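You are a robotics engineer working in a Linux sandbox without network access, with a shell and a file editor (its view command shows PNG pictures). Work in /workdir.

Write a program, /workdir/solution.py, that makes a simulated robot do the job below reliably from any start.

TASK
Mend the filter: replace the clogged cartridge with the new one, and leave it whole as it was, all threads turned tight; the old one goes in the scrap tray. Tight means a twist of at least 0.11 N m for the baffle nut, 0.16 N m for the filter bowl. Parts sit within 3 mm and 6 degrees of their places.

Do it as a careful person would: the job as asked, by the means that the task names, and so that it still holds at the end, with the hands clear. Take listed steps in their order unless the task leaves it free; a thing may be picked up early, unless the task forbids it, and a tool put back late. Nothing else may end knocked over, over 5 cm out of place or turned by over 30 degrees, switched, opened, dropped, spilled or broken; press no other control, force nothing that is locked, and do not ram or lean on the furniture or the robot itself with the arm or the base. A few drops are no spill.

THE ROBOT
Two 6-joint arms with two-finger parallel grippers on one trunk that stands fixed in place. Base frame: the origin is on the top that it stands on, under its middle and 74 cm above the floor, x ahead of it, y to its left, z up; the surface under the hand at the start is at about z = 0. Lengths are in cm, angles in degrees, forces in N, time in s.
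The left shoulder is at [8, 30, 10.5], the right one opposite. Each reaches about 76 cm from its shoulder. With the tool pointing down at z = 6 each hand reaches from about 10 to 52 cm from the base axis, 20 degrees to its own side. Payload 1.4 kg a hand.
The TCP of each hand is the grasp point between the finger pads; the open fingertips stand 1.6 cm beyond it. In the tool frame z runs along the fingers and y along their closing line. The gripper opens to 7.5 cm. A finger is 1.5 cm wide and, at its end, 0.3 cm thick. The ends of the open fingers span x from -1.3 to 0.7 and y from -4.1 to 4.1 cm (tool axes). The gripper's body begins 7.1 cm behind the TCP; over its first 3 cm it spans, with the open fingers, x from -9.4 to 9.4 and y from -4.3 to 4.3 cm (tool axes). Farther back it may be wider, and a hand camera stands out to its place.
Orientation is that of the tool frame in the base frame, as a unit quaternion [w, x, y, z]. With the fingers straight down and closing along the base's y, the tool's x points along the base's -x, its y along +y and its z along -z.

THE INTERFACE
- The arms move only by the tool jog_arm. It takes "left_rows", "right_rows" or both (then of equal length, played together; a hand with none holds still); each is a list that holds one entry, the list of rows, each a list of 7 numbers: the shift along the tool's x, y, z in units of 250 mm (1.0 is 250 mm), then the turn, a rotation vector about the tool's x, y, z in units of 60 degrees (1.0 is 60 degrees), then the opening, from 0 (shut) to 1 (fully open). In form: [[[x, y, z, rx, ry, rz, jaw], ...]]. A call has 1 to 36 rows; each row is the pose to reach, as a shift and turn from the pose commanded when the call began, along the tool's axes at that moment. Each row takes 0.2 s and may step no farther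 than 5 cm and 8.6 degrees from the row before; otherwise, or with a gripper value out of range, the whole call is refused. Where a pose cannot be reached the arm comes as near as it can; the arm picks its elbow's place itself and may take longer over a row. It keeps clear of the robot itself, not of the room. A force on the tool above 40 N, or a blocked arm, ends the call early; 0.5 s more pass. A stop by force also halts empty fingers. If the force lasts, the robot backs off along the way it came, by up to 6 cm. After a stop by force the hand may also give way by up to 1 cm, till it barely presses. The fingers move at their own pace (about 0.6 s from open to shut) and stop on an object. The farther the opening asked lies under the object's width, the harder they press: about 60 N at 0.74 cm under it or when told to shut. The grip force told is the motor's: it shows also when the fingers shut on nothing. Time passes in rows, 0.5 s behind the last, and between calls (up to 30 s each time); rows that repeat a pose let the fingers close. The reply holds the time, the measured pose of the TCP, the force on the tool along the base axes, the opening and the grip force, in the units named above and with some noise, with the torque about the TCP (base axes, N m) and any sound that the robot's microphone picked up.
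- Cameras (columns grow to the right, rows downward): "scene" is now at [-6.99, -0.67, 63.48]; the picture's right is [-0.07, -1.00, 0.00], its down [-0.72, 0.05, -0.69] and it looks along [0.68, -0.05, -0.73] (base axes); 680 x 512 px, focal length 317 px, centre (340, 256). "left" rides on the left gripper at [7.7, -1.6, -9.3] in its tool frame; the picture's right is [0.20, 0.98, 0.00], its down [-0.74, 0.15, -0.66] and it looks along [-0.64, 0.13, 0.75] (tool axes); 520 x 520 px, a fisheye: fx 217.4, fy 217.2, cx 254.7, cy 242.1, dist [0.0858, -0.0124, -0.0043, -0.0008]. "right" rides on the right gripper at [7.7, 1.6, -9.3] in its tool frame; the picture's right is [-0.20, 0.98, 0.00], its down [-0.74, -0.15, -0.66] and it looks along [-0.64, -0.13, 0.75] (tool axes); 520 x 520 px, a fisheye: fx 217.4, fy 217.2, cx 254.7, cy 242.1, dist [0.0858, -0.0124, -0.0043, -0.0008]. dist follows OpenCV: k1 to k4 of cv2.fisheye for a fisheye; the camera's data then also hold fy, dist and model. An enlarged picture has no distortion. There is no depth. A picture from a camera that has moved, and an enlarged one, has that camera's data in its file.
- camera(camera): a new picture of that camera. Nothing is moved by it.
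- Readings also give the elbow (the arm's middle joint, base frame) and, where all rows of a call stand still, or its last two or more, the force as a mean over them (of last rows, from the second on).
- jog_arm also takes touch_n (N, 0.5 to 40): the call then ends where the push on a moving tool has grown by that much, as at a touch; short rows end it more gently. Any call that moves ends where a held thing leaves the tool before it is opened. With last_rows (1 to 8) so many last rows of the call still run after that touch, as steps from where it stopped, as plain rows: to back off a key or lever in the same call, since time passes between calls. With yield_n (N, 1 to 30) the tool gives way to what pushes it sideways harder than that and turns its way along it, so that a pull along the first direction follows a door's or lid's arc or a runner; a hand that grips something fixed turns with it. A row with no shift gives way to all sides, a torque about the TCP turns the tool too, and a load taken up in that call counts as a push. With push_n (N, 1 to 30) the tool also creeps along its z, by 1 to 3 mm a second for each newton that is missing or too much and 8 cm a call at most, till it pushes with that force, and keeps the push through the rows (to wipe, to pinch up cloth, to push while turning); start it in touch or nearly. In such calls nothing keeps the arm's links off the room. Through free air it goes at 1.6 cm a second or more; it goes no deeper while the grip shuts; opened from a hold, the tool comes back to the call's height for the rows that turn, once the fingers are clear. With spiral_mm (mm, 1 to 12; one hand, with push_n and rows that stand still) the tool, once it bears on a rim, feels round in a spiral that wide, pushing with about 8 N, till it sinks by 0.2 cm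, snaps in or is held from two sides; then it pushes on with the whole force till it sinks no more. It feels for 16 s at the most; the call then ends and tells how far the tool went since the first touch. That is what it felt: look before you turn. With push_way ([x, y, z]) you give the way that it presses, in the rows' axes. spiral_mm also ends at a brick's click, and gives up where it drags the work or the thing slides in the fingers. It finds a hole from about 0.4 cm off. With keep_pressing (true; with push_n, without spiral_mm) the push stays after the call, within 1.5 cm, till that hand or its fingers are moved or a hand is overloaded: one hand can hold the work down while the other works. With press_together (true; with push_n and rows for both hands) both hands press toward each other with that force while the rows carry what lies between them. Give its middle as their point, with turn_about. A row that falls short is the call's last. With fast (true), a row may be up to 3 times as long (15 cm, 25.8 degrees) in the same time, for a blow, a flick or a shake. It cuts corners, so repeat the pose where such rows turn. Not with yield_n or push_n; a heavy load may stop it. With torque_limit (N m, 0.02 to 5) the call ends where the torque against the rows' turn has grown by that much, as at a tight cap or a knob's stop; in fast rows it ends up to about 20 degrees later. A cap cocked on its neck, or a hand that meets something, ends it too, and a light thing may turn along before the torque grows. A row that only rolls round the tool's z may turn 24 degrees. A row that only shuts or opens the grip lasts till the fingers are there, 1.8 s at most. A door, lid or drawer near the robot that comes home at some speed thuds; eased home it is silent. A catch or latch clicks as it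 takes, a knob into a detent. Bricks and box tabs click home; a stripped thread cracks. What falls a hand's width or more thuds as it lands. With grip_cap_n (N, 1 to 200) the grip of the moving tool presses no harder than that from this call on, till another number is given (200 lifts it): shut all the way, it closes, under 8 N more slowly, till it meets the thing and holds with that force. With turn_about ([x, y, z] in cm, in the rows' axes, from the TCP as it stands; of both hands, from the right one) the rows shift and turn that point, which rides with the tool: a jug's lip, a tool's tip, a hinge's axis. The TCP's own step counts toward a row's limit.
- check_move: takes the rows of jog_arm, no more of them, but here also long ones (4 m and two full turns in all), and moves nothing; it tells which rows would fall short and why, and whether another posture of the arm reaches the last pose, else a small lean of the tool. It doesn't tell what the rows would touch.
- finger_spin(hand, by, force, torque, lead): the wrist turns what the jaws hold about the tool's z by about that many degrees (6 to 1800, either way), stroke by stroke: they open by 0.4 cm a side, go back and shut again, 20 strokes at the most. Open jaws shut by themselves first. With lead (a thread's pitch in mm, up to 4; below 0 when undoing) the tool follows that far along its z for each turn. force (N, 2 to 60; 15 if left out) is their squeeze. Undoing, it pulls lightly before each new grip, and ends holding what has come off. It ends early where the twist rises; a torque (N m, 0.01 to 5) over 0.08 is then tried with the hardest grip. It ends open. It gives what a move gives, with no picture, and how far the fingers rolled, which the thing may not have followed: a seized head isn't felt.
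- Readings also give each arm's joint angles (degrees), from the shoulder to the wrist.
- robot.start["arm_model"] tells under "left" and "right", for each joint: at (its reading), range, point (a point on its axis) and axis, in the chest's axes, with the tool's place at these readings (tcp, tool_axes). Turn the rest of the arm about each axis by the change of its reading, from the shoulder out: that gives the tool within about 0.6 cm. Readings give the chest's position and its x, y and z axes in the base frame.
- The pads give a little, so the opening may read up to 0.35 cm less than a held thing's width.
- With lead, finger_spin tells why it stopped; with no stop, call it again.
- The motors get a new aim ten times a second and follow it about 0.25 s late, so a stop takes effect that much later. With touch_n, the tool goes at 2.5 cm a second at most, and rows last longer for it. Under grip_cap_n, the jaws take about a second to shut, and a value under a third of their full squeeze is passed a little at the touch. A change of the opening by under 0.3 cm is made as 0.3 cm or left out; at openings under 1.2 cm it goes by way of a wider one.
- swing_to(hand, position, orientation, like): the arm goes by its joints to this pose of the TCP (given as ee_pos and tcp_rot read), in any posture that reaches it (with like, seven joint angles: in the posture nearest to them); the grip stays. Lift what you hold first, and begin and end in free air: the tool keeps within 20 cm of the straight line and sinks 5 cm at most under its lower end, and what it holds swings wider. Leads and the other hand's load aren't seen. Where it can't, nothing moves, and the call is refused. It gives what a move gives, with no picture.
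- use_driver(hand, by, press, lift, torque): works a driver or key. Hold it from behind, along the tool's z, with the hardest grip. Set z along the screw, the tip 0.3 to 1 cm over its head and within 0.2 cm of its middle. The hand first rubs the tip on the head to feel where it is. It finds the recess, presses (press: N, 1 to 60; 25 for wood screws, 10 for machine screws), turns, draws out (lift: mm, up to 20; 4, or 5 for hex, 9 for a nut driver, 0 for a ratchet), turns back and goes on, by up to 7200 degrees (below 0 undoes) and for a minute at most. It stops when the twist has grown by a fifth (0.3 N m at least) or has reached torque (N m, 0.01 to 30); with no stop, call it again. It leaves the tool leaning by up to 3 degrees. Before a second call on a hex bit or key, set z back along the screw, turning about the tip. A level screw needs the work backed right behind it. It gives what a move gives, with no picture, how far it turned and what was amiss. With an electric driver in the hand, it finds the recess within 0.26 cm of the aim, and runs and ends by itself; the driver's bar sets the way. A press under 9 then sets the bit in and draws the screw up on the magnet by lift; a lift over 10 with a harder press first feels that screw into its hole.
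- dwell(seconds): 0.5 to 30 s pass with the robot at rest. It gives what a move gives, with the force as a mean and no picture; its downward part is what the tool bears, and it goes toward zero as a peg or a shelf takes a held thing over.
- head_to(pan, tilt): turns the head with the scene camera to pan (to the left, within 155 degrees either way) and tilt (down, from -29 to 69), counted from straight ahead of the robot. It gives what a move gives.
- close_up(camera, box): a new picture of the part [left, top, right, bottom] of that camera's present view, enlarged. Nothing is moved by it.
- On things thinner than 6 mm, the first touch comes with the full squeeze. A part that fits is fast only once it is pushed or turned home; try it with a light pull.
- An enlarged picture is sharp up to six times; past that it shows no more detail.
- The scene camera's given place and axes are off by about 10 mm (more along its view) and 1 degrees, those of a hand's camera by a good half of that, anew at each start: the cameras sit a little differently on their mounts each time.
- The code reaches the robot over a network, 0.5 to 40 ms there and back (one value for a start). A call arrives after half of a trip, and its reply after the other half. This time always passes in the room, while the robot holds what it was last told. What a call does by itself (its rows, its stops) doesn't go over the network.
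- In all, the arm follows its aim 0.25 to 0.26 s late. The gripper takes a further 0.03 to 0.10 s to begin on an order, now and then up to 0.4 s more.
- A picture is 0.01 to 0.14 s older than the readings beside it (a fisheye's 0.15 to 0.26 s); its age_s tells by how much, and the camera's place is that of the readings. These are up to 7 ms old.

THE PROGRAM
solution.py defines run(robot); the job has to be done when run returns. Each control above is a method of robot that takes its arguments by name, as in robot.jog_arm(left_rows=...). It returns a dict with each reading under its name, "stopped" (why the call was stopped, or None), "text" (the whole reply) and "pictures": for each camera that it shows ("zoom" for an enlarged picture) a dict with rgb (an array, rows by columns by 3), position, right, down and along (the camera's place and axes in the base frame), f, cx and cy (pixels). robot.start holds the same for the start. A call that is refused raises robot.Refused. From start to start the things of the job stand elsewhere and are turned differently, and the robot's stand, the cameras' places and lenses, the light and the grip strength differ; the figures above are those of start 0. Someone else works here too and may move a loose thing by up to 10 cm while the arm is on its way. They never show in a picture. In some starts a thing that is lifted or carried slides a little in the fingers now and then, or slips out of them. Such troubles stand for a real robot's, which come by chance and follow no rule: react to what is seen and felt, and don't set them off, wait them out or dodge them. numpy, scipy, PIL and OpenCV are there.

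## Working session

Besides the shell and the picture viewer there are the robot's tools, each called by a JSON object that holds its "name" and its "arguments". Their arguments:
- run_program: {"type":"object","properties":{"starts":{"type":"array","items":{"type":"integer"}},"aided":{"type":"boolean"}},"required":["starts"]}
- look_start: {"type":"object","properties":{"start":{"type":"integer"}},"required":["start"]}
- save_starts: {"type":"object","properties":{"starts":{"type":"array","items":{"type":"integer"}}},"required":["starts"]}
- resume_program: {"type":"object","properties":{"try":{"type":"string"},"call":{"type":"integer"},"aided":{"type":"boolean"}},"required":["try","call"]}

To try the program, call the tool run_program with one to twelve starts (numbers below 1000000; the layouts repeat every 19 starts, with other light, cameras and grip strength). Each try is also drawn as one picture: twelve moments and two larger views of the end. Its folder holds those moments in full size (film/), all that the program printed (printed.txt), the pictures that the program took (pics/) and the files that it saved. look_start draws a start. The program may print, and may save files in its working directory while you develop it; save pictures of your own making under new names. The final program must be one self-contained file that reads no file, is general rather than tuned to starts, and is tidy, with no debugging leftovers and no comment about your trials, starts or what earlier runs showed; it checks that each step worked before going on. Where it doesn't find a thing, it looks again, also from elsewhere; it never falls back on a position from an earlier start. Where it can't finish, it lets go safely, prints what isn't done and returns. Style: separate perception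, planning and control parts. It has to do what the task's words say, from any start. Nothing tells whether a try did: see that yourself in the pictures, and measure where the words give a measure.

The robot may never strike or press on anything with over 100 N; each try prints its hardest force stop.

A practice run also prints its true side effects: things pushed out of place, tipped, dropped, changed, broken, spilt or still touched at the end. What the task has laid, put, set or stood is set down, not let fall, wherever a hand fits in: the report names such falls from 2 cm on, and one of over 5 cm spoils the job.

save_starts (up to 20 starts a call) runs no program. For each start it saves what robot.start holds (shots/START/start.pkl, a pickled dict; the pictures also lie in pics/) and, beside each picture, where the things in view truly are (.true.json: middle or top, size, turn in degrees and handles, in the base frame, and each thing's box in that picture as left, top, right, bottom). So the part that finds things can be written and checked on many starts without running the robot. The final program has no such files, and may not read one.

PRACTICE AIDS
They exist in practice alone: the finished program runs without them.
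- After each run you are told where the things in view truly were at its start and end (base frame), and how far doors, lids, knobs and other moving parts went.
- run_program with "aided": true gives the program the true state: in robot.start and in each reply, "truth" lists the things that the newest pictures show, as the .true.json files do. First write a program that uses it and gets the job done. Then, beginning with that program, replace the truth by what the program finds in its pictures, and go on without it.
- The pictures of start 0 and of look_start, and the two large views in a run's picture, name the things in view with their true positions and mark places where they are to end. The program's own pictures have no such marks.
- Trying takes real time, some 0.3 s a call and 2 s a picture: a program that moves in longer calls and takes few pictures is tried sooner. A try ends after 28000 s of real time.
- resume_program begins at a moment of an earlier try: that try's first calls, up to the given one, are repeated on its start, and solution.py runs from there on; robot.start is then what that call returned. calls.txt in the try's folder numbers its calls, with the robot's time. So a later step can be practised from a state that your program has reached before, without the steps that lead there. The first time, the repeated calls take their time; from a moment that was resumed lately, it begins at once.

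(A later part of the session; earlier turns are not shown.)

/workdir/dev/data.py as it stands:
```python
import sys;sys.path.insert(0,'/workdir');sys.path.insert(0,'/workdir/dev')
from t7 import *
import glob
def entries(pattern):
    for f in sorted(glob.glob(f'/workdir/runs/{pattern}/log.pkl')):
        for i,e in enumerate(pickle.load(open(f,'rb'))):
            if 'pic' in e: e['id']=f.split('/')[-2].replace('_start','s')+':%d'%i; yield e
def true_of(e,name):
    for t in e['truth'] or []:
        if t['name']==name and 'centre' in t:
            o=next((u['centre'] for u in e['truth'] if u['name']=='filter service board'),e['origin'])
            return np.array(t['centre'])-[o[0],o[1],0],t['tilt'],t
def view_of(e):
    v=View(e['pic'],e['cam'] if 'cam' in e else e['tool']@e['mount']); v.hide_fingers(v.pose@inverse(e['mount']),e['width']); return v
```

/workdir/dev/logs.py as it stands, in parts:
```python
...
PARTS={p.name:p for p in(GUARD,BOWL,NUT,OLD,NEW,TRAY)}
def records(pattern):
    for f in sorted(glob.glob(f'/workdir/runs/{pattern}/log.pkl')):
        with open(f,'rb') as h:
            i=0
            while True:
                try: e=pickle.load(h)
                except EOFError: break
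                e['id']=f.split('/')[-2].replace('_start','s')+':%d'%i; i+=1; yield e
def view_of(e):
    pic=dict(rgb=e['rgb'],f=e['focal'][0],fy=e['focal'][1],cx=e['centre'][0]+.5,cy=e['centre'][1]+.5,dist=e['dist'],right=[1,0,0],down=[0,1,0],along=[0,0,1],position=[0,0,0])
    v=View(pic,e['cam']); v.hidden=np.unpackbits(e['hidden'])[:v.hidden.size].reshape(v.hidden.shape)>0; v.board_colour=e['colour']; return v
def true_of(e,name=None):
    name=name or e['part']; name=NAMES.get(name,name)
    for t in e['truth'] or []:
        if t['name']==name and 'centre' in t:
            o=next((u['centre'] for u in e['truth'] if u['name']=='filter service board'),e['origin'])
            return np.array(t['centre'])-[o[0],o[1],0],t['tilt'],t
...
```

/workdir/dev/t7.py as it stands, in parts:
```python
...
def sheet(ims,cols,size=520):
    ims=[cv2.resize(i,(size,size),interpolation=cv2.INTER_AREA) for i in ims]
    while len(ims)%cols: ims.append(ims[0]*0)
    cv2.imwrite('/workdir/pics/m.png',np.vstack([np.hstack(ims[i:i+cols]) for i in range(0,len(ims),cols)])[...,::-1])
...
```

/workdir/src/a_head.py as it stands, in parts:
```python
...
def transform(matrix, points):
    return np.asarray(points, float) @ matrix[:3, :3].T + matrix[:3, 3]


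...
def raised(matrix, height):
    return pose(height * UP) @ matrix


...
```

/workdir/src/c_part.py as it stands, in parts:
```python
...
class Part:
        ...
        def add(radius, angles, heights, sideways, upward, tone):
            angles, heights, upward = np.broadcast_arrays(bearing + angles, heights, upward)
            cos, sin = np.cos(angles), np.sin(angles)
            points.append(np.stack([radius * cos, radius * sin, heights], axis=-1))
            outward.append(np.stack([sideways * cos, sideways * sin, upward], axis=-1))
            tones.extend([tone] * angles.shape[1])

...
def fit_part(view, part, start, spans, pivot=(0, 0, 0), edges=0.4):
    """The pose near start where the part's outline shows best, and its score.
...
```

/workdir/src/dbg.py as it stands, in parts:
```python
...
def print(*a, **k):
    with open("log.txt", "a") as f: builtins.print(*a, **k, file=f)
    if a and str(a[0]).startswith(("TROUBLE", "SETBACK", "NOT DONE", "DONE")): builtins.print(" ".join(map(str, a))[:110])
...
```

View /workdir/pics/m.png

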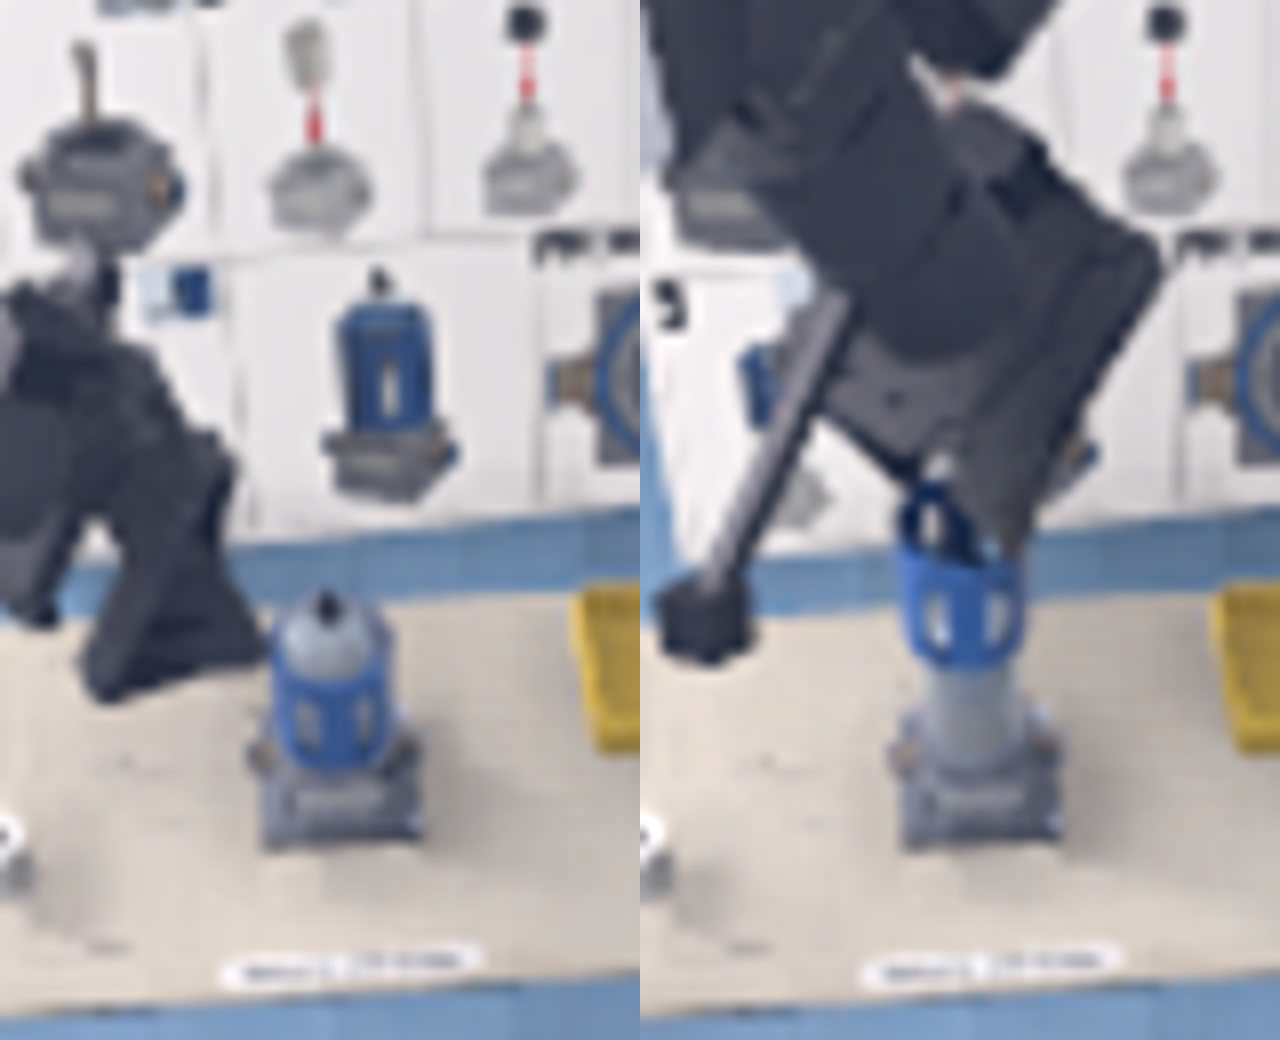

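```bash
cd /workdir; for d in runs/032_start*; do echo "$(basename $d) $(grep -E '^(PULL|CLICK|TIGHT)' $d/log.txt | sed -E 's/filter |baffle |stroke //g' | tr '\n' ';') seats: $(grep SEAT $d/log.txt | awk '{print $3}' | uniq -c | awk '{printf "%s%s ",$2,$1}') down: $(grep 'set down' $d/log.txt | awk '{printf "%s ",$4}') search: $(grep -c SEARCH $d/log.txt) end $(grep 'STEP end' $d/log.txt | cut -c10-30)"; done; grep -B30 -A3 -m1 SETBACK runs/032_start25/log.txt | cut -c1-150 | tail -32
```

```text
032_start19 PULL 20 True;TIGHT nut 19 +97 Tz 0.24 drag 0.03;TIGHT bowl 9 +64 Tz 0.34 drag 0.04;CLICK 17 True; seats: cartridge1 nut2 bowl1 guard1  down: -0.25 -0.16 -0.28 -0.07  search: 2 end  t1236 cpu 41 head (a
032_start20 PULL 12 True;TIGHT nut 18 +75 Tz 0.25 drag 0.04;TIGHT bowl 9 +66 Tz 0.44 drag 0.05;CLICK 9 True; seats: cartridge1 nut2 bowl1 guard3  down: -0.18 -0.04 -0.07 -0.25  search: 2 end  t1192 cpu 26 head (a
032_start21 PULL 20 True;TIGHT nut 19 +67 Tz 0.31 drag 0.03;TIGHT bowl 9 +65 Tz 0.66 drag 0.05;CLICK 19 True; seats: cartridge1 nut2 bowl1 guard2  down: -0.24 -0.03 -0.11 -0.01  search: 5 end  t1193 cpu 26 head (a
032_start22 PULL 14 True;TIGHT nut 18 +98 Tz 0.26 drag 0.03;TIGHT bowl 9 +68 Tz 0.37 drag 0.04;CLICK 11 True; seats: cartridge2 nut8 bowl1 guard2  down: -0.30 -0.11 -0.11 -0.03  search: 2 end  t1262 cpu 27 head (a
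032_start23 PULL 12 True; seats:  down:  search: 8 end 
032_start24 PULL 18 True;TIGHT nut 18 +99 Tz 0.24 drag 0.02;TIGHT bowl 9 +68 Tz 0.4 drag 0.05;CLICK 17 True; seats: cartridge3 nut2 bowl1 guard1  down: -0.19 -0.08 -0.17 -0.04  search: 2 end  t1171 cpu 23 head (a
032_start25 PULL 4 False;PULL 20 True;TIGHT nut 18 +84 Tz 0.28 drag 0.04;TIGHT bowl 9 +56 Tz 0.34 drag 0.04;CLICK 19 True; seats: cartridge1 nut2 bowl1 guard1  down: -0.31 -0.05 -0.03 -0.16  search: 2 end  t1222 cpu 27 head (a
032_start26 PULL 18 True;TIGHT nut 18 +76 Tz 0.26 drag 0.03;TIGHT bowl 9 +72 Tz 0.48 drag 0.04;CLICK 17 True; seats: cartridge1 nut6 bowl1 guard1  down: -0.26 -0.04 -0.13 -0.11  search: 2 end  t1182 cpu 25 head (a
032_start31 PULL 12 True;TIGHT nut 18 +65 Tz 0.26 drag 0.03;TIGHT bowl 9 +76 Tz 0.46 drag 0.06;CLICK 11 True; seats: cartridge1 nut2 bowl3 guard1  down: -0.19 -0.14 -0.03 -0.02  search: 3 end  t1199 cpu 25 head (a
032_start32 PULL 18 True;TIGHT nut 18 +91 Tz 0.25 drag 0.03;TIGHT bowl 9 +72 Tz 0.49 drag 0.06;CLICK 17 True; seats: cartridge1 nut2 bowl1 guard2  down: -0.18 -0.15 0.08 -0.11  search: 3 end  t1195 cpu 30 head (a
032_start33 PULL 12 True;TIGHT nut 19 +17 Tz 0.34 drag 0.04;TIGHT bowl 9 +67 Tz 0.35 drag 0.05;CLICK 9 True; seats: cartridge1 nut4 bowl1 guard3  down: -0.22 -0.01 -0.16 0.09  search: 2 end  t1217 cpu 27 head (a
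032_start36 PULL 14 True;TIGHT nut 18 +85 Tz 0.27 drag 0.02;TIGHT bowl 9 +70 Tz 0.58 drag 0.05;CLICK 11 True; seats: cartridge1 nut2 bowl1 guard1  down: -0.20 -0.05 -0.11 -0.15  search: 2 end  t1126 cpu 23 head (a
   r t35 8 [0.13 -0.33 13.45 y110 l72 s0] lag [0.03 -0.05 -0.14|-0.1 0.1 0.1] F 4 0 0.2 Tz 0.0 w 3.0 0 
  fix r [0.20 -0.06 -0.17|0.0 0.2 -0.1] sd 0.43
  CONFIRM bowl guard [-0.07  0.3   5.  ] score 0.49 ERR [-0.07  0.3   0.  ] y-90.0 t0
   r t36 1 [0.09 -0.22 13.58 y110 l72 s0] lag [0.00 0.04 -0.02|-0.1 0.1 -0.1] F 2 0 -0.4 Tz 0.01 w 3.0 0 
   r t38 1 [0.12 -0.26 13.66 y110 l72 s0] lag [0.03 0.00 0.05|-0.0 -0.0 -0.2] F 0 -0 0.2 Tz -0.01 w 1.19 22 
   l t43 21 [-2.41 6.55 17.69 y-70 l58 s-0] lag [-0.09 0.18 -0.05|-0.0 0.2 0.5] F -1 1 -0.5 Tz 0.02 w 7.49 0 
  fix l [-0.13 0.26 -0.20|0.2 1.1 -0.3] sd 0.29
  CONFIRM bowl guard [-0.06 -0.13  5.  ] score 0.52 ERR [ 0.04 -0.13  0.  ] y-90.0 t0
   l t45 3 [-1.50 3.89 13.32 y-70 l58 s0] lag [-0.05 -0.09 0.18|0.0 -0.2 -0.4] F -0 1 1.0 Tz -0.01 w 7.49 0 
  fix l [0.18 0.27 0.07|0.1 0.2 -0.1] sd 0.29
  CONFIRM bowl guard [ 0.03 -0.06  5.  ] score 0.56 ERR [ 0.13 -0.06  0.  ] y-90.0 t0
   l t48 12 [0.07 0.22 9.47 y-70 l58 s-0] lag [0.07 0.22 -0.03|-0.3 -0.1 -0.1] F -0 0 0.8 Tz -0.03 w 7.49 0 
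  fix l [0.07 -0.28 0.03|0.3 0.2 -0.2] sd 0.37
  CONFIRM bowl guard [-0.18  0.02  5.  ] score 0.54 ERR [-0.08  0.02  0.  ] y-90.0 t0
   l t50 1 [0.04 -0.09 9.42 y-70 l58 s-0] lag [0.04 -0.08 -0.08|-0.2 0.0 -0.2] F -1 1 0.9 Tz -0.04 w 7.49 0 
   l t51 1 [0.00 -0.10 9.46 y-70 l58 s-0] lag [0.01 -0.11 -0.04|0.3 0.1 0.1] F 0 0 -1.7 Tz -0.04 w 7.49 0 
   l t52 1 [0.01 0.05 9.55 y-70 l58 s-0] lag [0.01 0.05 0.05|-0.1 -0.0 0.2] F 2 -2 0.1 Tz 0.0 w 7.49 0 
   l t54 1 [0.01 0.04 9.55 y-70 l58 s0] lag [0.01 0.04 0.04|0.1 -0.0 0.1] F -0 -0 -0.0 Tz 0.09 w 4.95 57 
   l t55 1 [-0.02 0.01 9.55 y-70 l58 s-0] lag [-0.45 0.47 -1.00|1.7 2.1 0.5] F 1 -1 -4.9 Tz -0.05 w 4.95 58 stopped in row 3 (right hand): the held th
   r t55 1 [0.01 -0.15 13.80 y110 l73 s-0] lag [-0.29 0.50 1.24|3.5 -0.6 1.3] F 1 1 4.4 Tz 0.02 w 0.69 38 stopped in row 3 (right hand): the held thin
PULL 4 False
   l t58 10 [-0.01 0.01 9.55 y-70 l58 s-0] lag [-0.02 -0.03 0.00|0.0 0.2 -0.0] F -1 0 -0.1 Tz -0.07 w 4.95 58 
   r t58 10 [0.15 -0.22 13.75 y110 l72 s-0] lag [0.05 0.03 0.07|0.4 -0.2 -0.1] F -2 -0 0.3 Tz -0.03 w 0.69 38 
   l t59 1 [0.00 -0.02 9.59 y-70 l58 s0] lag [-0.01 -0.06 0.05|0.1 -0.1 -0.0] F -0 0 -0.7 Tz 0.0 w 7.46 0 
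   l t61 5 [-1.93 5.76 17.28 y-70 l58 s-0] lag [0.12 0.22 -0.05|-0.2 0.1 0.3] F 0 -1 -1.2 Tz 0.0 w 7.46 0 
   r t62 1 [0.04 -0.29 13.69 y110 l72 s0] lag [-0.06 -0.04 0.01|0.1 0.3 0.0] F -3 -0 -0.3 Tz -0.02 w 3.0 0 
   r t64 5 [2.50 -6.28 19.78 y109 l72 s0] lag [0.17 0.28 -0.06|-0.7 -0.1 -0.2] F -2 1 -0.5 Tz -0.02 w 3.0 0 
   l t70 22 [-3.55 34.12 23.08 y-0 l28 s0] lag [0.06 -0.03 0.08|0.1 -0.1 -0.3] F -1 -0 -1.1 Tz -0.04 w 7.46 0 
SETBACK the bowl guard does not come out of its catch t70
  TRUE bowl guard [0.  0.  7.9] -90.0 0
  TRUE filter bowl [0. 0. 9.] -89.0 0
  TRUE baffle nut [0. 0. 9.] -89.0 0
```

```bash
cd /workdir; for s in 21 36 32 19; do grep -B5 'TIGHT filter' runs/032_start$s/log.txt | cut -c1-190; done;  for s in 21 33 19; do grep -B7 'TIGHT baffle' runs/032_start$s/log.txt | cut -c1-190; done; grep -h -E "SEARCH|SETBACK" runs/032_start21/log.txt runs/032_start31/log.txt runs/032_start32/log.txt
```

```text
   l t1115 1 [-0.11 0.08 8.58 y-26 l20 s-0] lag [0.07 -0.02 0.01|-0.4 0.0 2.6] F -2 -0 0.3 Tz 0.27 w 4.31 20 
   l t1116 1 [-0.12 0.06 8.59 y-29 l20 s-0] lag [0.07 -0.05 0.01|-0.3 0.1 2.8] F -2 0 0.0 Tz 0.29 w 4.31 21 
   l t1117 1 [-0.11 0.11 8.60 y-32 l20 s-0] lag [0.07 -0.01 0.02|-0.3 0.1 2.7] F -1 -1 1.1 Tz 0.3 w 4.31 20 
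   l t1118 1 [-0.14 0.04 8.59 y-35 l20 s-0] lag [0.03 -0.09 0.02|-0.3 -0.1 3.0] F -2 0 0.3 Tz 0.28 w 4.31 21 
   l t1120 1 [-0.13 0.07 8.61 y-36 l20 s-1] lag [0.04 -0.07 0.03|-0.6 0.0 4.5] F -1 -1 0.1 Tz 0.66 w 4.32 21 
TIGHT filter bowl stroke 9 +65 Tz 0.66 drag 0.05
   l t1059 1 [-0.24 0.14 8.57 y-35 l20 s-0] lag [-0.08 0.03 0.00|0.0 0.1 1.8] F -1 -0 0.5 Tz 0.24 w 4.32 25 
   l t1060 1 [-0.23 0.16 8.58 y-38 l20 s-0] lag [-0.07 0.04 0.01|0.1 0.1 1.9] F -1 0 0.1 Tz 0.28 w 4.32 25 
   l t1062 1 [-0.22 0.17 8.59 y-40 l20 s-0] lag [-0.07 0.04 0.01|0.0 0.1 2.1] F -3 1 0.1 Tz 0.3 w 4.32 25 
   l t1063 1 [-0.23 0.15 8.58 y-43 l20 s-0] lag [-0.08 0.02 0.02|0.3 0.3 2.2] F -3 1 0.2 Tz 0.27 w 4.32 25 
   l t1064 1 [-0.21 0.19 8.60 y-45 l20 s-0] lag [-0.08 0.05 0.02|-0.0 0.2 3.5] F 1 -2 0.2 Tz 0.58 w 4.32 25 
TIGHT filter bowl stroke 9 +70 Tz 0.58 drag 0.05
   l t1111 1 [-0.28 0.14 8.53 y-33 l20 s-0] lag [-0.11 0.02 0.00|-0.0 0.5 2.2] F -2 1 -0.9 Tz 0.24 w 4.3 24 
   l t1112 1 [-0.29 0.16 8.54 y-36 l20 s-0] lag [-0.12 0.03 0.01|-0.1 0.4 2.3] F 1 -2 2.7 Tz 0.28 w 4.3 24 
   l t1113 1 [-0.27 0.27 8.52 y-39 l20 s-0] lag [-0.11 0.14 -0.01|-0.2 0.3 2.4] F -1 -0 1.1 Tz 0.27 w 4.3 24 
   l t1114 1 [-0.25 0.29 8.51 y-42 l19 s-0] lag [-0.09 0.15 -0.02|0.1 0.7 2.6] F -2 -1 2.0 Tz 0.32 w 4.3 24 
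   l t1116 1 [-0.27 0.24 8.51 y-43 l20 s-0] lag [-0.12 0.10 -0.01|-0.1 0.6 3.7] F -4 1 -0.1 Tz 0.49 w 4.3 24 
TIGHT filter bowl stroke 9 +72 Tz 0.49 drag 0.06
   l t1157 1 [-0.28 0.31 8.47 y-41 l20 s-0] lag [-0.13 0.18 -0.03|0.1 0.3 1.8] F 2 -3 2.3 Tz 0.13 w 4.28 21 
   l t1158 1 [-0.29 0.31 8.47 y-44 l19 s-0] lag [-0.14 0.17 -0.04|0.3 0.5 2.1] F -3 3 -0.2 Tz 0.25 w 4.28 21 
   l t1159 1 [-0.29 0.32 8.45 y-46 l19 s-0] lag [-0.16 0.18 -0.05|0.3 0.5 2.3] F -2 2 0.2 Tz 0.29 w 4.28 21 
   l t1160 1 [-0.27 0.39 8.44 y-49 l20 s-0] lag [-0.14 0.24 -0.06|0.1 0.3 2.6] F 1 -2 3.6 Tz 0.29 w 4.28 21 
   l t1161 1 [-0.36 0.39 8.47 y-52 l20 s-0] lag [-0.24 0.23 -0.03|0.2 0.3 2.7] F 0 -1 2.4 Tz 0.34 w 4.28 21 
TIGHT filter bowl stroke 9 +64 Tz 0.34 drag 0.04
   l t940 1 [-0.28 -0.07 10.48 y29 l20 s0] lag [0.04 0.12 -0.08|0.2 0.2 -0.2] F -1 1 -0.7 Tz -0.01 w 3.64 0 
   l t941 1 [-0.32 -0.16 10.57 y30 l20 s0] lag [0.01 0.03 0.02|-0.0 0.2 0.4] F 1 -1 0.5 Tz 0.01 w 3.64 0 
   l t942 1 [-0.35 -0.13 10.57 y30 l20 s-0] lag [-0.02 0.06 0.02|-0.1 0.0 0.3] F 1 -0 0.4 Tz -0.01 w 2.36 25 
   l t946 18 [-0.35 0.13 10.58 y-30 l20 s0] lag [-0.21 -0.32 0.18|-0.6 -2.5 60.8] F 1 -1 0.3 Tz -0.02 w 2.36 25 stopped in row 10 (left hand): the torque grew by the amount asked
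   l t947 1 [-0.35 0.17 10.58 y-32 l20 s-0] lag [-0.03 -0.04 -0.01|-0.3 -0.2 1.4] F 2 -2 1.0 Tz 0.15 w 2.36 25 
   l t948 1 [-0.33 0.19 10.55 y-35 l20 s-0] lag [-0.03 -0.03 -0.03|-0.2 -0.2 1.6] F -1 -1 0.3 Tz 0.23 w 2.36 25 
   l t949 1 [-0.32 0.21 10.57 y-37 l20 s-0] lag [-0.02 -0.02 -0.02|-0.3 0.1 2.1] F 1 -2 1.1 Tz 0.31 w 2.36 26 
TIGHT baffle nut stroke 19 +67 Tz 0.31 drag 0.03
   l t955 1 [-0.33 -0.13 10.55 y26 l20 s-0] lag [0.02 0.03 -0.00|-0.1 0.1 0.0] F -2 2 -1.2 Tz -0.01 w 3.65 0 
   l t956 1 [-0.29 -0.11 10.55 y26 l20 s-0] lag [0.06 0.05 -0.00|-0.2 -0.1 0.1] F 0 -0 0.9 Tz 0.02 w 2.35 26 
   l t957 18 [-0.34 -0.15 10.54 y18 l20 s0] lag [-0.53 -0.13 0.15|-2.1 1.9 112.3] F -2 3 -0.1 Tz -0.2 w 2.35 26 stopped in row 3 (left hand): the torque grew by the amount asked
   l t958 1 [-0.32 -0.10 10.55 y16 l20 s-0] lag [0.04 -0.01 0.01|-0.1 -0.4 1.4] F 2 -3 1.1 Tz 0.06 w 2.35 26 
   l t959 1 [-0.32 -0.05 10.54 y14 l20 s-0] lag [0.04 0.04 -0.00|-0.2 -0.2 2.0] F 0 -1 -0.3 Tz 0.2 w 2.35 26 
   l t960 1 [-0.33 -0.04 10.54 y11 l20 s-0] lag [0.03 0.02 -0.00|-0.3 -0.0 2.5] F 2 -3 0.1 Tz 0.22 w 2.35 27 
   l t962 1 [-0.31 -0.00 10.53 y9 l20 s-0] lag [0.05 0.04 -0.01|-0.3 0.1 2.8] F 1 -2 0.6 Tz 0.34 w 2.35 27 
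TIGHT baffle nut stroke 19 +17 Tz 0.34 drag 0.04
   l t976 1 [-0.43 -0.06 10.44 y13 l20 s0] lag [-0.06 0.02 -0.11|0.1 0.0 0.1] F 2 -2 0.9 Tz 0.0 w 3.63 0 
   l t978 1 [-0.38 -0.06 10.53 y13 l20 s0] lag [-0.01 0.02 -0.02|0.1 -0.1 0.2] F 1 -1 -0.6 Tz 0.0 w 3.63 0 
   l t979 1 [-0.33 -0.02 10.58 y13 l20 s-0] lag [0.04 0.06 0.03|-0.2 -0.2 0.3] F -1 1 -0.5 Tz 0.05 w 2.35 30 
   l t984 18 [-0.21 0.49 10.72 y-76 l19 s0] lag [-0.19 0.18 0.22|1.2 0.4 30.8] F -0 -1 -0.3 Tz -0.01 w 2.33 29 stopped in row 14 (left hand): the torque grew by the amount asked
   l t985 1 [-0.15 0.55 10.71 y-78 l19 s0] lag [-0.08 0.19 -0.01|0.6 0.1 1.1] F 1 -1 1.4 Tz 0.15 w 2.33 29 
   l t986 1 [-0.15 0.57 10.70 y-81 l20 s-0] lag [-0.10 0.20 -0.02|0.3 0.1 1.4] F -1 1 0.0 Tz 0.17 w 2.33 29 
   l t987 1 [-0.12 0.59 10.73 y-84 l20 s-0] lag [-0.09 0.22 0.01|0.4 0.2 1.5] F 0 -1 0.3 Tz 0.24 w 2.33 29 
TIGHT baffle nut stroke 19 +97 Tz 0.24 drag 0.03
  SEARCH scrap tray [  4.21 -17.4    0.8 ] score 0.69 ERR [-0.29  0.1   0.  ] y-90.0 t0
  SEARCH new cartridge [6.65 8.73 0.8 ] score 0.36 ERR [0.05 0.13 0.  ] y-75.0 t0
  SEARCH baffle nut [  7.74 -20.7    0.8 ] score 0.32 ERR [12.34 -5.5  -0.05] y-87.0 t0
  SEARCH baffle nut [ -4.56 -15.49   0.8 ] score 0.29 ERR [ 0.04 -0.29 -0.05] y-87.0 t0
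  SEARCH baffle nut [ -4.7  -15.28   0.8 ] score 0.61 ERR [-0.1  -0.08 -0.05] y-87.0 t0
  SEARCH scrap tray [  4.43 -17.59   0.8 ] score 0.69 ERR [-0.07 -0.09  0.  ] y-90.0 t0
  SEARCH new cartridge [-4.94 -7.28  0.8 ] score 0.60 ERR [0.06 0.02 0.  ] y-6.0 t0
  SEARCH baffle nut [ 5.62 13.3   0.8 ] score 0.54 ERR [ 0.12  0.   -0.05] y136.0 t0
  SEARCH scrap tray [  4.4  -17.55   0.8 ] score 0.68 ERR [-0.1  -0.05  0.  ] y-90.0 t0
  SEARCH new cartridge [-0.46  7.57  0.8 ] score 0.39 ERR [0.24 0.17 0.  ] y28.0 t0
  SEARCH new cartridge [ 4.92 10.98  0.8 ] score 0.38 ERR [0.12 0.08 0.  ] y25.0 t0
```

```bash
cd /workdir; cat dev/logs.py dev/build.sh dev/ed.py dev/t7.py dev/t19.py | head -120; ls -la runs/032_start19/ | head; du -sh runs; df -h /workdir | tail -1
```

```text
import sys;sys.path.insert(0,'/workdir');sys.path.insert(0,'/workdir/dev')
from t7 import *
import glob
np.set_printoptions(precision=2,suppress=True,linewidth=200)
PARTS={p.name:p for p in(GUARD,BOWL,NUT,OLD,NEW,TRAY)}
def records(pattern):
    for f in sorted(glob.glob(f'/workdir/runs/{pattern}/log.pkl')):
        with open(f,'rb') as h:
            i=0
            while True:
                try: e=pickle.load(h)
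                except EOFError: break
                e['id']=f.split('/')[-2].replace('_start','s')+':%d'%i; i+=1; yield e
def view_of(e):
    pic=dict(rgb=e['rgb'],f=e['focal'][0],fy=e['focal'][1],cx=e['centre'][0]+.5,cy=e['centre'][1]+.5,dist=e['dist'],right=[1,0,0],down=[0,1,0],along=[0,0,1],position=[0,0,0])
    v=View(pic,e['cam']); v.hidden=np.unpackbits(e['hidden'])[:v.hidden.size].reshape(v.hidden.shape)>0; v.board_colour=e['colour']; return v
def true_of(e,name=None):
    name=name or e['part']; name=NAMES.get(name,name)
    for t in e['truth'] or []:
        if t['name']==name and 'centre' in t:
            o=next((u['centre'] for u in e['truth'] if u['name']=='filter service board'),e['origin'])
            return np.array(t['centre'])-[o[0],o[1],0],t['tilt'],t
def true_pose(e):
    t=true_of(e)
    return None if t is None else pose(t[0]-UP*PARTS[e['part']].height/2)
def crop(img,v,P,part,S,half=None):
    px=v.project(transform(P,part.rims()))*S; c=(px.max(0)+px.min(0))/2; h=half or int((px.max(0)-px.min(0)).max()*.7)
    return cv2.getRectSubPix(img,(2*h,2*h),tuple(map(float,c)))
from builtins import print
#!/bin/bash
cd /workdir/src
cat [a-y]_*.py dbg.py "${@/#//workdir/dev/}" > /workdir/solution.py
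python3 -m py_compile /workdir/solution.py
def sub(path, old, new, count=1):
    path='/workdir/src/'+path
    s=open(path).read(); assert s.count(old)>=1,(path,old); open(path,'w').write(s.replace(old,new) if count==0 else s.replace(old,new,count))
import sys;sys.path.insert(0,'/workdir')
from solution import *
import json,time
def load(path):
    d=json.load(open(path+'.json')); d['rgb']=cv2.imread(path+'.png')[...,::-1]; return d
def draw(view,part,P,col,img=None,S=2):
    if img is None:
        img=cv2.resize(np.clip(view.rgb*1.3,0,255).astype(np.uint8),None,fx=S,fy=S,interpolation=cv2.INTER_CUBIC)
        m=cv2.resize(np.uint8(view.hidden),None,fx=S,fy=S,interpolation=0)>0; img[m,0]=np.minimum(img[m,0].astype(int)+40,255)
    pts,_,_=part.outline(transform(inverse(P),view.pose[:3,3])[None])
    for p in view.project(transform(P,pts[0])):
        cv2.circle(img,tuple(np.int32(np.round(((p+.5)*S-.5)*16)).tolist()),20,col,-1,cv2.LINE_AA,4)
    return img
def sheet(ims,cols,size=520):
    ims=[cv2.resize(i,(size,size),interpolation=cv2.INTER_AREA) for i in ims]
    while len(ims)%cols: ims.append(ims[0]*0)
    cv2.imwrite('/workdir/pics/m.png',np.vstack([np.hstack(ims[i:i+cols]) for i in range(0,len(ims),cols)])[...,::-1])
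if __name__=='__main__':
    L=pickle.load(open('/workdir/runs/008_start5/log.pkl','rb'))
    ims=[]
    fm={s:load(f'/workdir/runs/008_start5/pics/000_{s}') for s in('left','right')}
    for e in L:
        if e['name'] not in('nipple pre','guard pre','above'): continue
        for pic in (dict(fm[e['side']],rgb=e['view']),e['zoom']):
            v=View(pic,e['tool']@e['mount']); v.hide_fingers(e['tool'],e['width'])
            t=time.time();P,s=fit_part(v,GUARD,pose([0,0,5]),[2.5,2.5,1.5,0,0])
            print(e['name'],P[:3,3].round(2),round(s,2),round(time.time()-t,2))
            ims.append(draw(v,GUARD,P,(0,255,0),draw(v,GUARD,pose([0,0,5]),(255,0,0))))
    sheet(ims,3)
from logs import *
ims=[]
def box(img,v,half,z,col,S):
    pts,_=rectangle(half,z,0.25)
    for p in v.project(pts): cv2.circle(img,tuple(np.int32(((p+.5)*S-.5)*16).tolist()),14,col,-1,cv2.LINE_AA,4)
k=0
for e in records('031_start6'):
    if e['name']=='confirm' and e['part'] in('filter bowl','bowl guard') and e['t']>50:
        k+=1
        if k not in(2,4,5,6): continue
        v=view_of(e); S=6
        img=cv2.resize(np.clip(v.rgb*1.5,0,255).astype(np.uint8),None,fx=S,fy=S,interpolation=cv2.INTER_CUBIC)
        box(img,v,(3.65,3.65),0.8,(255,0,0),S); box(img,v,(3.65,3.65),1.9,(0,255,0),S)
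        c=v.project(np.array([0,0,2.]))*S
        ims.append(cv2.getRectSubPix(img,(800,800),tuple(map(float,c))))
for e in records('031_start2'):
    if e['name']=='confirm' and e['part']=='baffle nut' and e['t']>693 and len(ims)<6 and e['place'][0,3]>-5:
        v=view_of(e); ims.append(draw(v,NUT,true_pose(e),(255,0,0)))
sheet(ims[:6],3,640)
total 60500
drwxr-xr-x  4 agent agent     4096 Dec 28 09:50 .
drwxr-xr-x 67 agent agent     4096 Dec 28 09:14 ..
-rw-r--r--  1 agent agent    12249 Jan  1  1970 calls.txt
drwxr-xr-x  2 agent agent     4096 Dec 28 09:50 film
-rw-r--r--  1 agent agent  1069413 Jan  1  1970 film.png
-rw-r--r--  1 agent agent 60685013 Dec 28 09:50 log.pkl
-rw-r--r--  1 agent agent    70964 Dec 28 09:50 log.txt
drwxr-xr-x  2 agent agent    12288 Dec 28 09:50 pics
-rw-r--r--  1 agent agent        0 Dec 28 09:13 printed.txt
2.2G	runs
/dev/vda        252G  3.8G   78G   5% /
```

```bash
cd /workdir/dev; cat > t30.py <<'EOF'
from logs import *
import collections
res=collections.defaultdict(list)
def slide(view,part,expected,edges,span):
    start=raised(expected,0.3-span)
    place,score=fit_part(view,part,start,(0.1,0.1,span,0,0,0),edges=edges)
    return place,score
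for e in records(sys.argv[1]):
    if e['name'] not in('hold','holdfish'): continue
    part=PARTS[e['part']]; v=view_of(e); t=true_of(e)
    for edges in (0.4,0.85):
        P,s=slide(v,part,e['expected'],edges,2.2 if part.height>5 else 1.4)
        res[part.name,e['name'],edges].append(((P-e['expected'])[2,3],transform(P,[0,0,part.height/2])[2]-t[0][2] if t else np.nan,s))
for k in sorted(res):
    a=np.array(res[k]); print(k,len(a),'dz',np.percentile(a[:,0],[0,10,50,90,100]),'err',np.nanpercentile(a[:,1],[0,10,50,90,100]),'score',np.percentile(a[:,2],[0,50,100]))
EOF
time python3 t30.py '032*'
```

```text
('baffle nut', 'hold', 0.4) 33 dz [-0.43 -0.09  0.01  0.11  0.19] err [-0.2  -0.11  0.    0.09  0.21] score [0.38 0.61 0.66]
('baffle nut', 'hold', 0.85) 33 dz [-0.43 -0.11 -0.03  0.08  0.16] err [-0.2  -0.13 -0.02  0.08  0.16] score [0.41 0.57 0.63]
('baffle nut', 'holdfish', 0.4) 33 dz [-0.41 -0.12 -0.05  0.11  0.19] err [-0.22 -0.17 -0.04  0.07  0.22] score [0.44 0.58 0.65]
('baffle nut', 'holdfish', 0.85) 33 dz [-0.4  -0.12 -0.07  0.01  0.12] err [-0.32 -0.2  -0.06  0.05  0.13] score [0.45 0.53 0.6 ]
('bowl guard', 'hold', 0.4) 33 dz [-0.06 -0.02  0.07  0.19  0.26] err [-0.13 -0.06  0.03  0.1   0.18] score [0.52 0.66 0.75]
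('bowl guard', 'hold', 0.85) 33 dz [-0.06 -0.04  0.09  0.23  0.3 ] err [-0.14 -0.09  0.06  0.14  0.17] score [0.59 0.67 0.74]
('bowl guard', 'holdfish', 0.4) 33 dz [-0.05 -0.04  0.09  0.2   0.3 ] err [-0.13 -0.07  0.04  0.12  0.16] score [0.59 0.68 0.76]
('bowl guard', 'holdfish', 0.85) 33 dz [-0.08 -0.03  0.07  0.22  0.3 ] err [-0.12 -0.05  0.04  0.13  0.16] score [0.62 0.68 0.74]
('clogged cartridge', 'hold', 0.4) 11 dz [-0.01  0.06  0.09  0.17  0.18] err [-0.11 -0.08  0.01  0.22  0.23] score [0.38 0.43 0.48]
('clogged cartridge', 'hold', 0.85) 11 dz [-0.01  0.01  0.09  0.16  0.18] err [-0.11 -0.1   0.01  0.23  0.25] score [0.48 0.52 0.55]
('clogged cartridge', 'holdfish', 0.4) 11 dz [0.02 0.02 0.06 0.1  0.13] err [-0.18 -0.1   0.01  0.18  0.19] score [0.34 0.41 0.48]
('clogged cartridge', 'holdfish', 0.85) 11 dz [-0.04 -0.02  0.04  0.11  0.13] err [-0.17 -0.09 -0.04  0.07  0.09] score [0.43 0.5  0.52]
('filter bowl', 'hold', 0.4) 33 dz [-0.06 -0.04  0.05  0.09  0.16] err [-0.16 -0.08  0.03  0.09  0.14] score [0.41 0.58 0.61]
('filter bowl', 'hold', 0.85) 33 dz [-0.07 -0.05  0.02  0.07  0.14] err [-0.17 -0.08  0.    0.07  0.11] score [0.37 0.48 0.53]
('filter bowl', 'holdfish', 0.4) 33 dz [-0.13 -0.08 -0.01  0.08  0.11] err [-0.19 -0.13 -0.01  0.05  0.13] score [0.47 0.59 0.62]
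('filter bowl', 'holdfish', 0.85) 33 dz [-0.13 -0.09 -0.02  0.03  0.09] err [-0.24 -0.15 -0.04  0.03  0.06] score [0.39 0.48 0.5 ]
('new cartridge', 'hold', 0.4) 22 dz [-0.12 -0.09 -0.    0.09  0.15] err [-0.15 -0.12  0.02  0.13  0.15] score [0.11 0.32 0.39]
('new cartridge', 'hold', 0.85) 22 dz [-0.01 -0.    0.05  0.13  0.15] err [-0.05 -0.02  0.08  0.14  0.2 ] score [0.19 0.36 0.43]
('new cartridge', 'holdfish', 0.4) 22 dz [-0.17 -0.12  0.02  0.09  0.18] err [-0.19 -0.14  0.04  0.13  0.17] score [0.07 0.32 0.38]
('new cartridge', 'holdfish', 0.85) 22 dz [-0.07 -0.04  0.05  0.09  0.12] err [-0.02 -0.01  0.05  0.1   0.17] score [0.07 0.34 0.41]
real	1m9.052s
user	1m2.232s
sys	0m1.736s
```

```bash
cd /workdir/dev; cat > t31.py <<'EOF'
from logs import *
for e in records('032_start23'):
    last=e
for t in last['truth']:
    if t['name'] in('bowl guard','filter bowl','cartridge','baffle nut'): print(t)
ims=[]
seen=set()
for e in records('032_start24'):
    if e['name']=='hold' and e['part'] not in seen:
        seen.add(e['part']); ims.append(np.clip(e['rgb']*1.4,0,255).astype(np.uint8))
ims.append(cv2.imread('/workdir/runs/032_start23/pics/074_left.png')[...,::-1])
sheet(ims,3,520)
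EOF
python3 t31.py; cat t17.py
```

```text
{'name': 'cartridge', 'centre': [29.8, 14.2, 2.5], 'size': [2.6, 2.6, 3.4], 'yaw': -107.0, 'tilt': 0, 'foot_top_z': [0.8, 4.2]}
{'name': 'filter bowl', 'centre': [42.9, -1.3, 3.4], 'size': [4.4, 4.4, 9.4], 'yaw': -93.0, 'tilt': 103, 'foot_top_z': [0.2, 6.6]}
{'name': 'bowl guard', 'centre': [47.4, -1.6, 3.7], 'size': [5.2, 5.2, 5.8], 'yaw': -86.0, 'tilt': 78, 'foot_top_z': [-0.3, 7.7]}
from data import *
from builtins import print
np.set_printoptions(precision=1,suppress=True,linewidth=200)
for n in range(19):
    s=pickle.load(open(f'/workdir/shots/{n}/start.pkl','rb'))
    v=View(s['pictures']['scene']); B=find_board(v); v.board_colour=v.measure_board_colour()
    sc=Scene()
    sc.places[NEW]=search_part(v,NEW,[np.eye(4)],plane_grid((0,0),11,25,.8,.5).reshape(-1,3))[0]
    sc.places[TRAY]=search_part(v,TRAY,[pose(axes=rotation(UP*np.radians(y))) for y in range(0,180,15)],plane_grid((0,0),9,23,.8,1).reshape(-1,3))[0]
    arms={side:Kinematics(s['arm_model'][side],inverse(B)@pose(s['chest position'])) for side in('left','right')}
    pl=Planner(sc,arms); t=time.time(); out=[n,B[:2,3].round(),'new',sc.foot(NEW)[:2]]
    for part in(GUARD,BOWL,NUT):
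        m,side,lean=pl.choose(part,[sc.foot(part)]); del sc.places[part]
        p=pl.parking_spot(side,part,nominal_hold(part,lean)); sc.places[part]=pose(p)
        out+=[part.name.split()[1],side[0],lean,p[:2],'%.1f'%pl.best_yaw(side,part,nominal_hold(part,lean),p)[0]]
    m,side,lean=pl.choose(OLD,[sc.foot(OLD),pl.tray_spot()]);out+=['old',side[0],lean,'%.2f'%m]; sc.places[OLD]=pose(pl.tray_spot())
    for part in(NEW,NUT,BOWL,GUARD):
        m,side,lean=pl.choose(part,[sc.foot(part),UP*part.seat]);out+=['|',side[0],lean,'%.2f'%m]; sc.places[part]=pose(UP*part.seat)
    print(*out,'%.1fs'%(time.time()-t))
```

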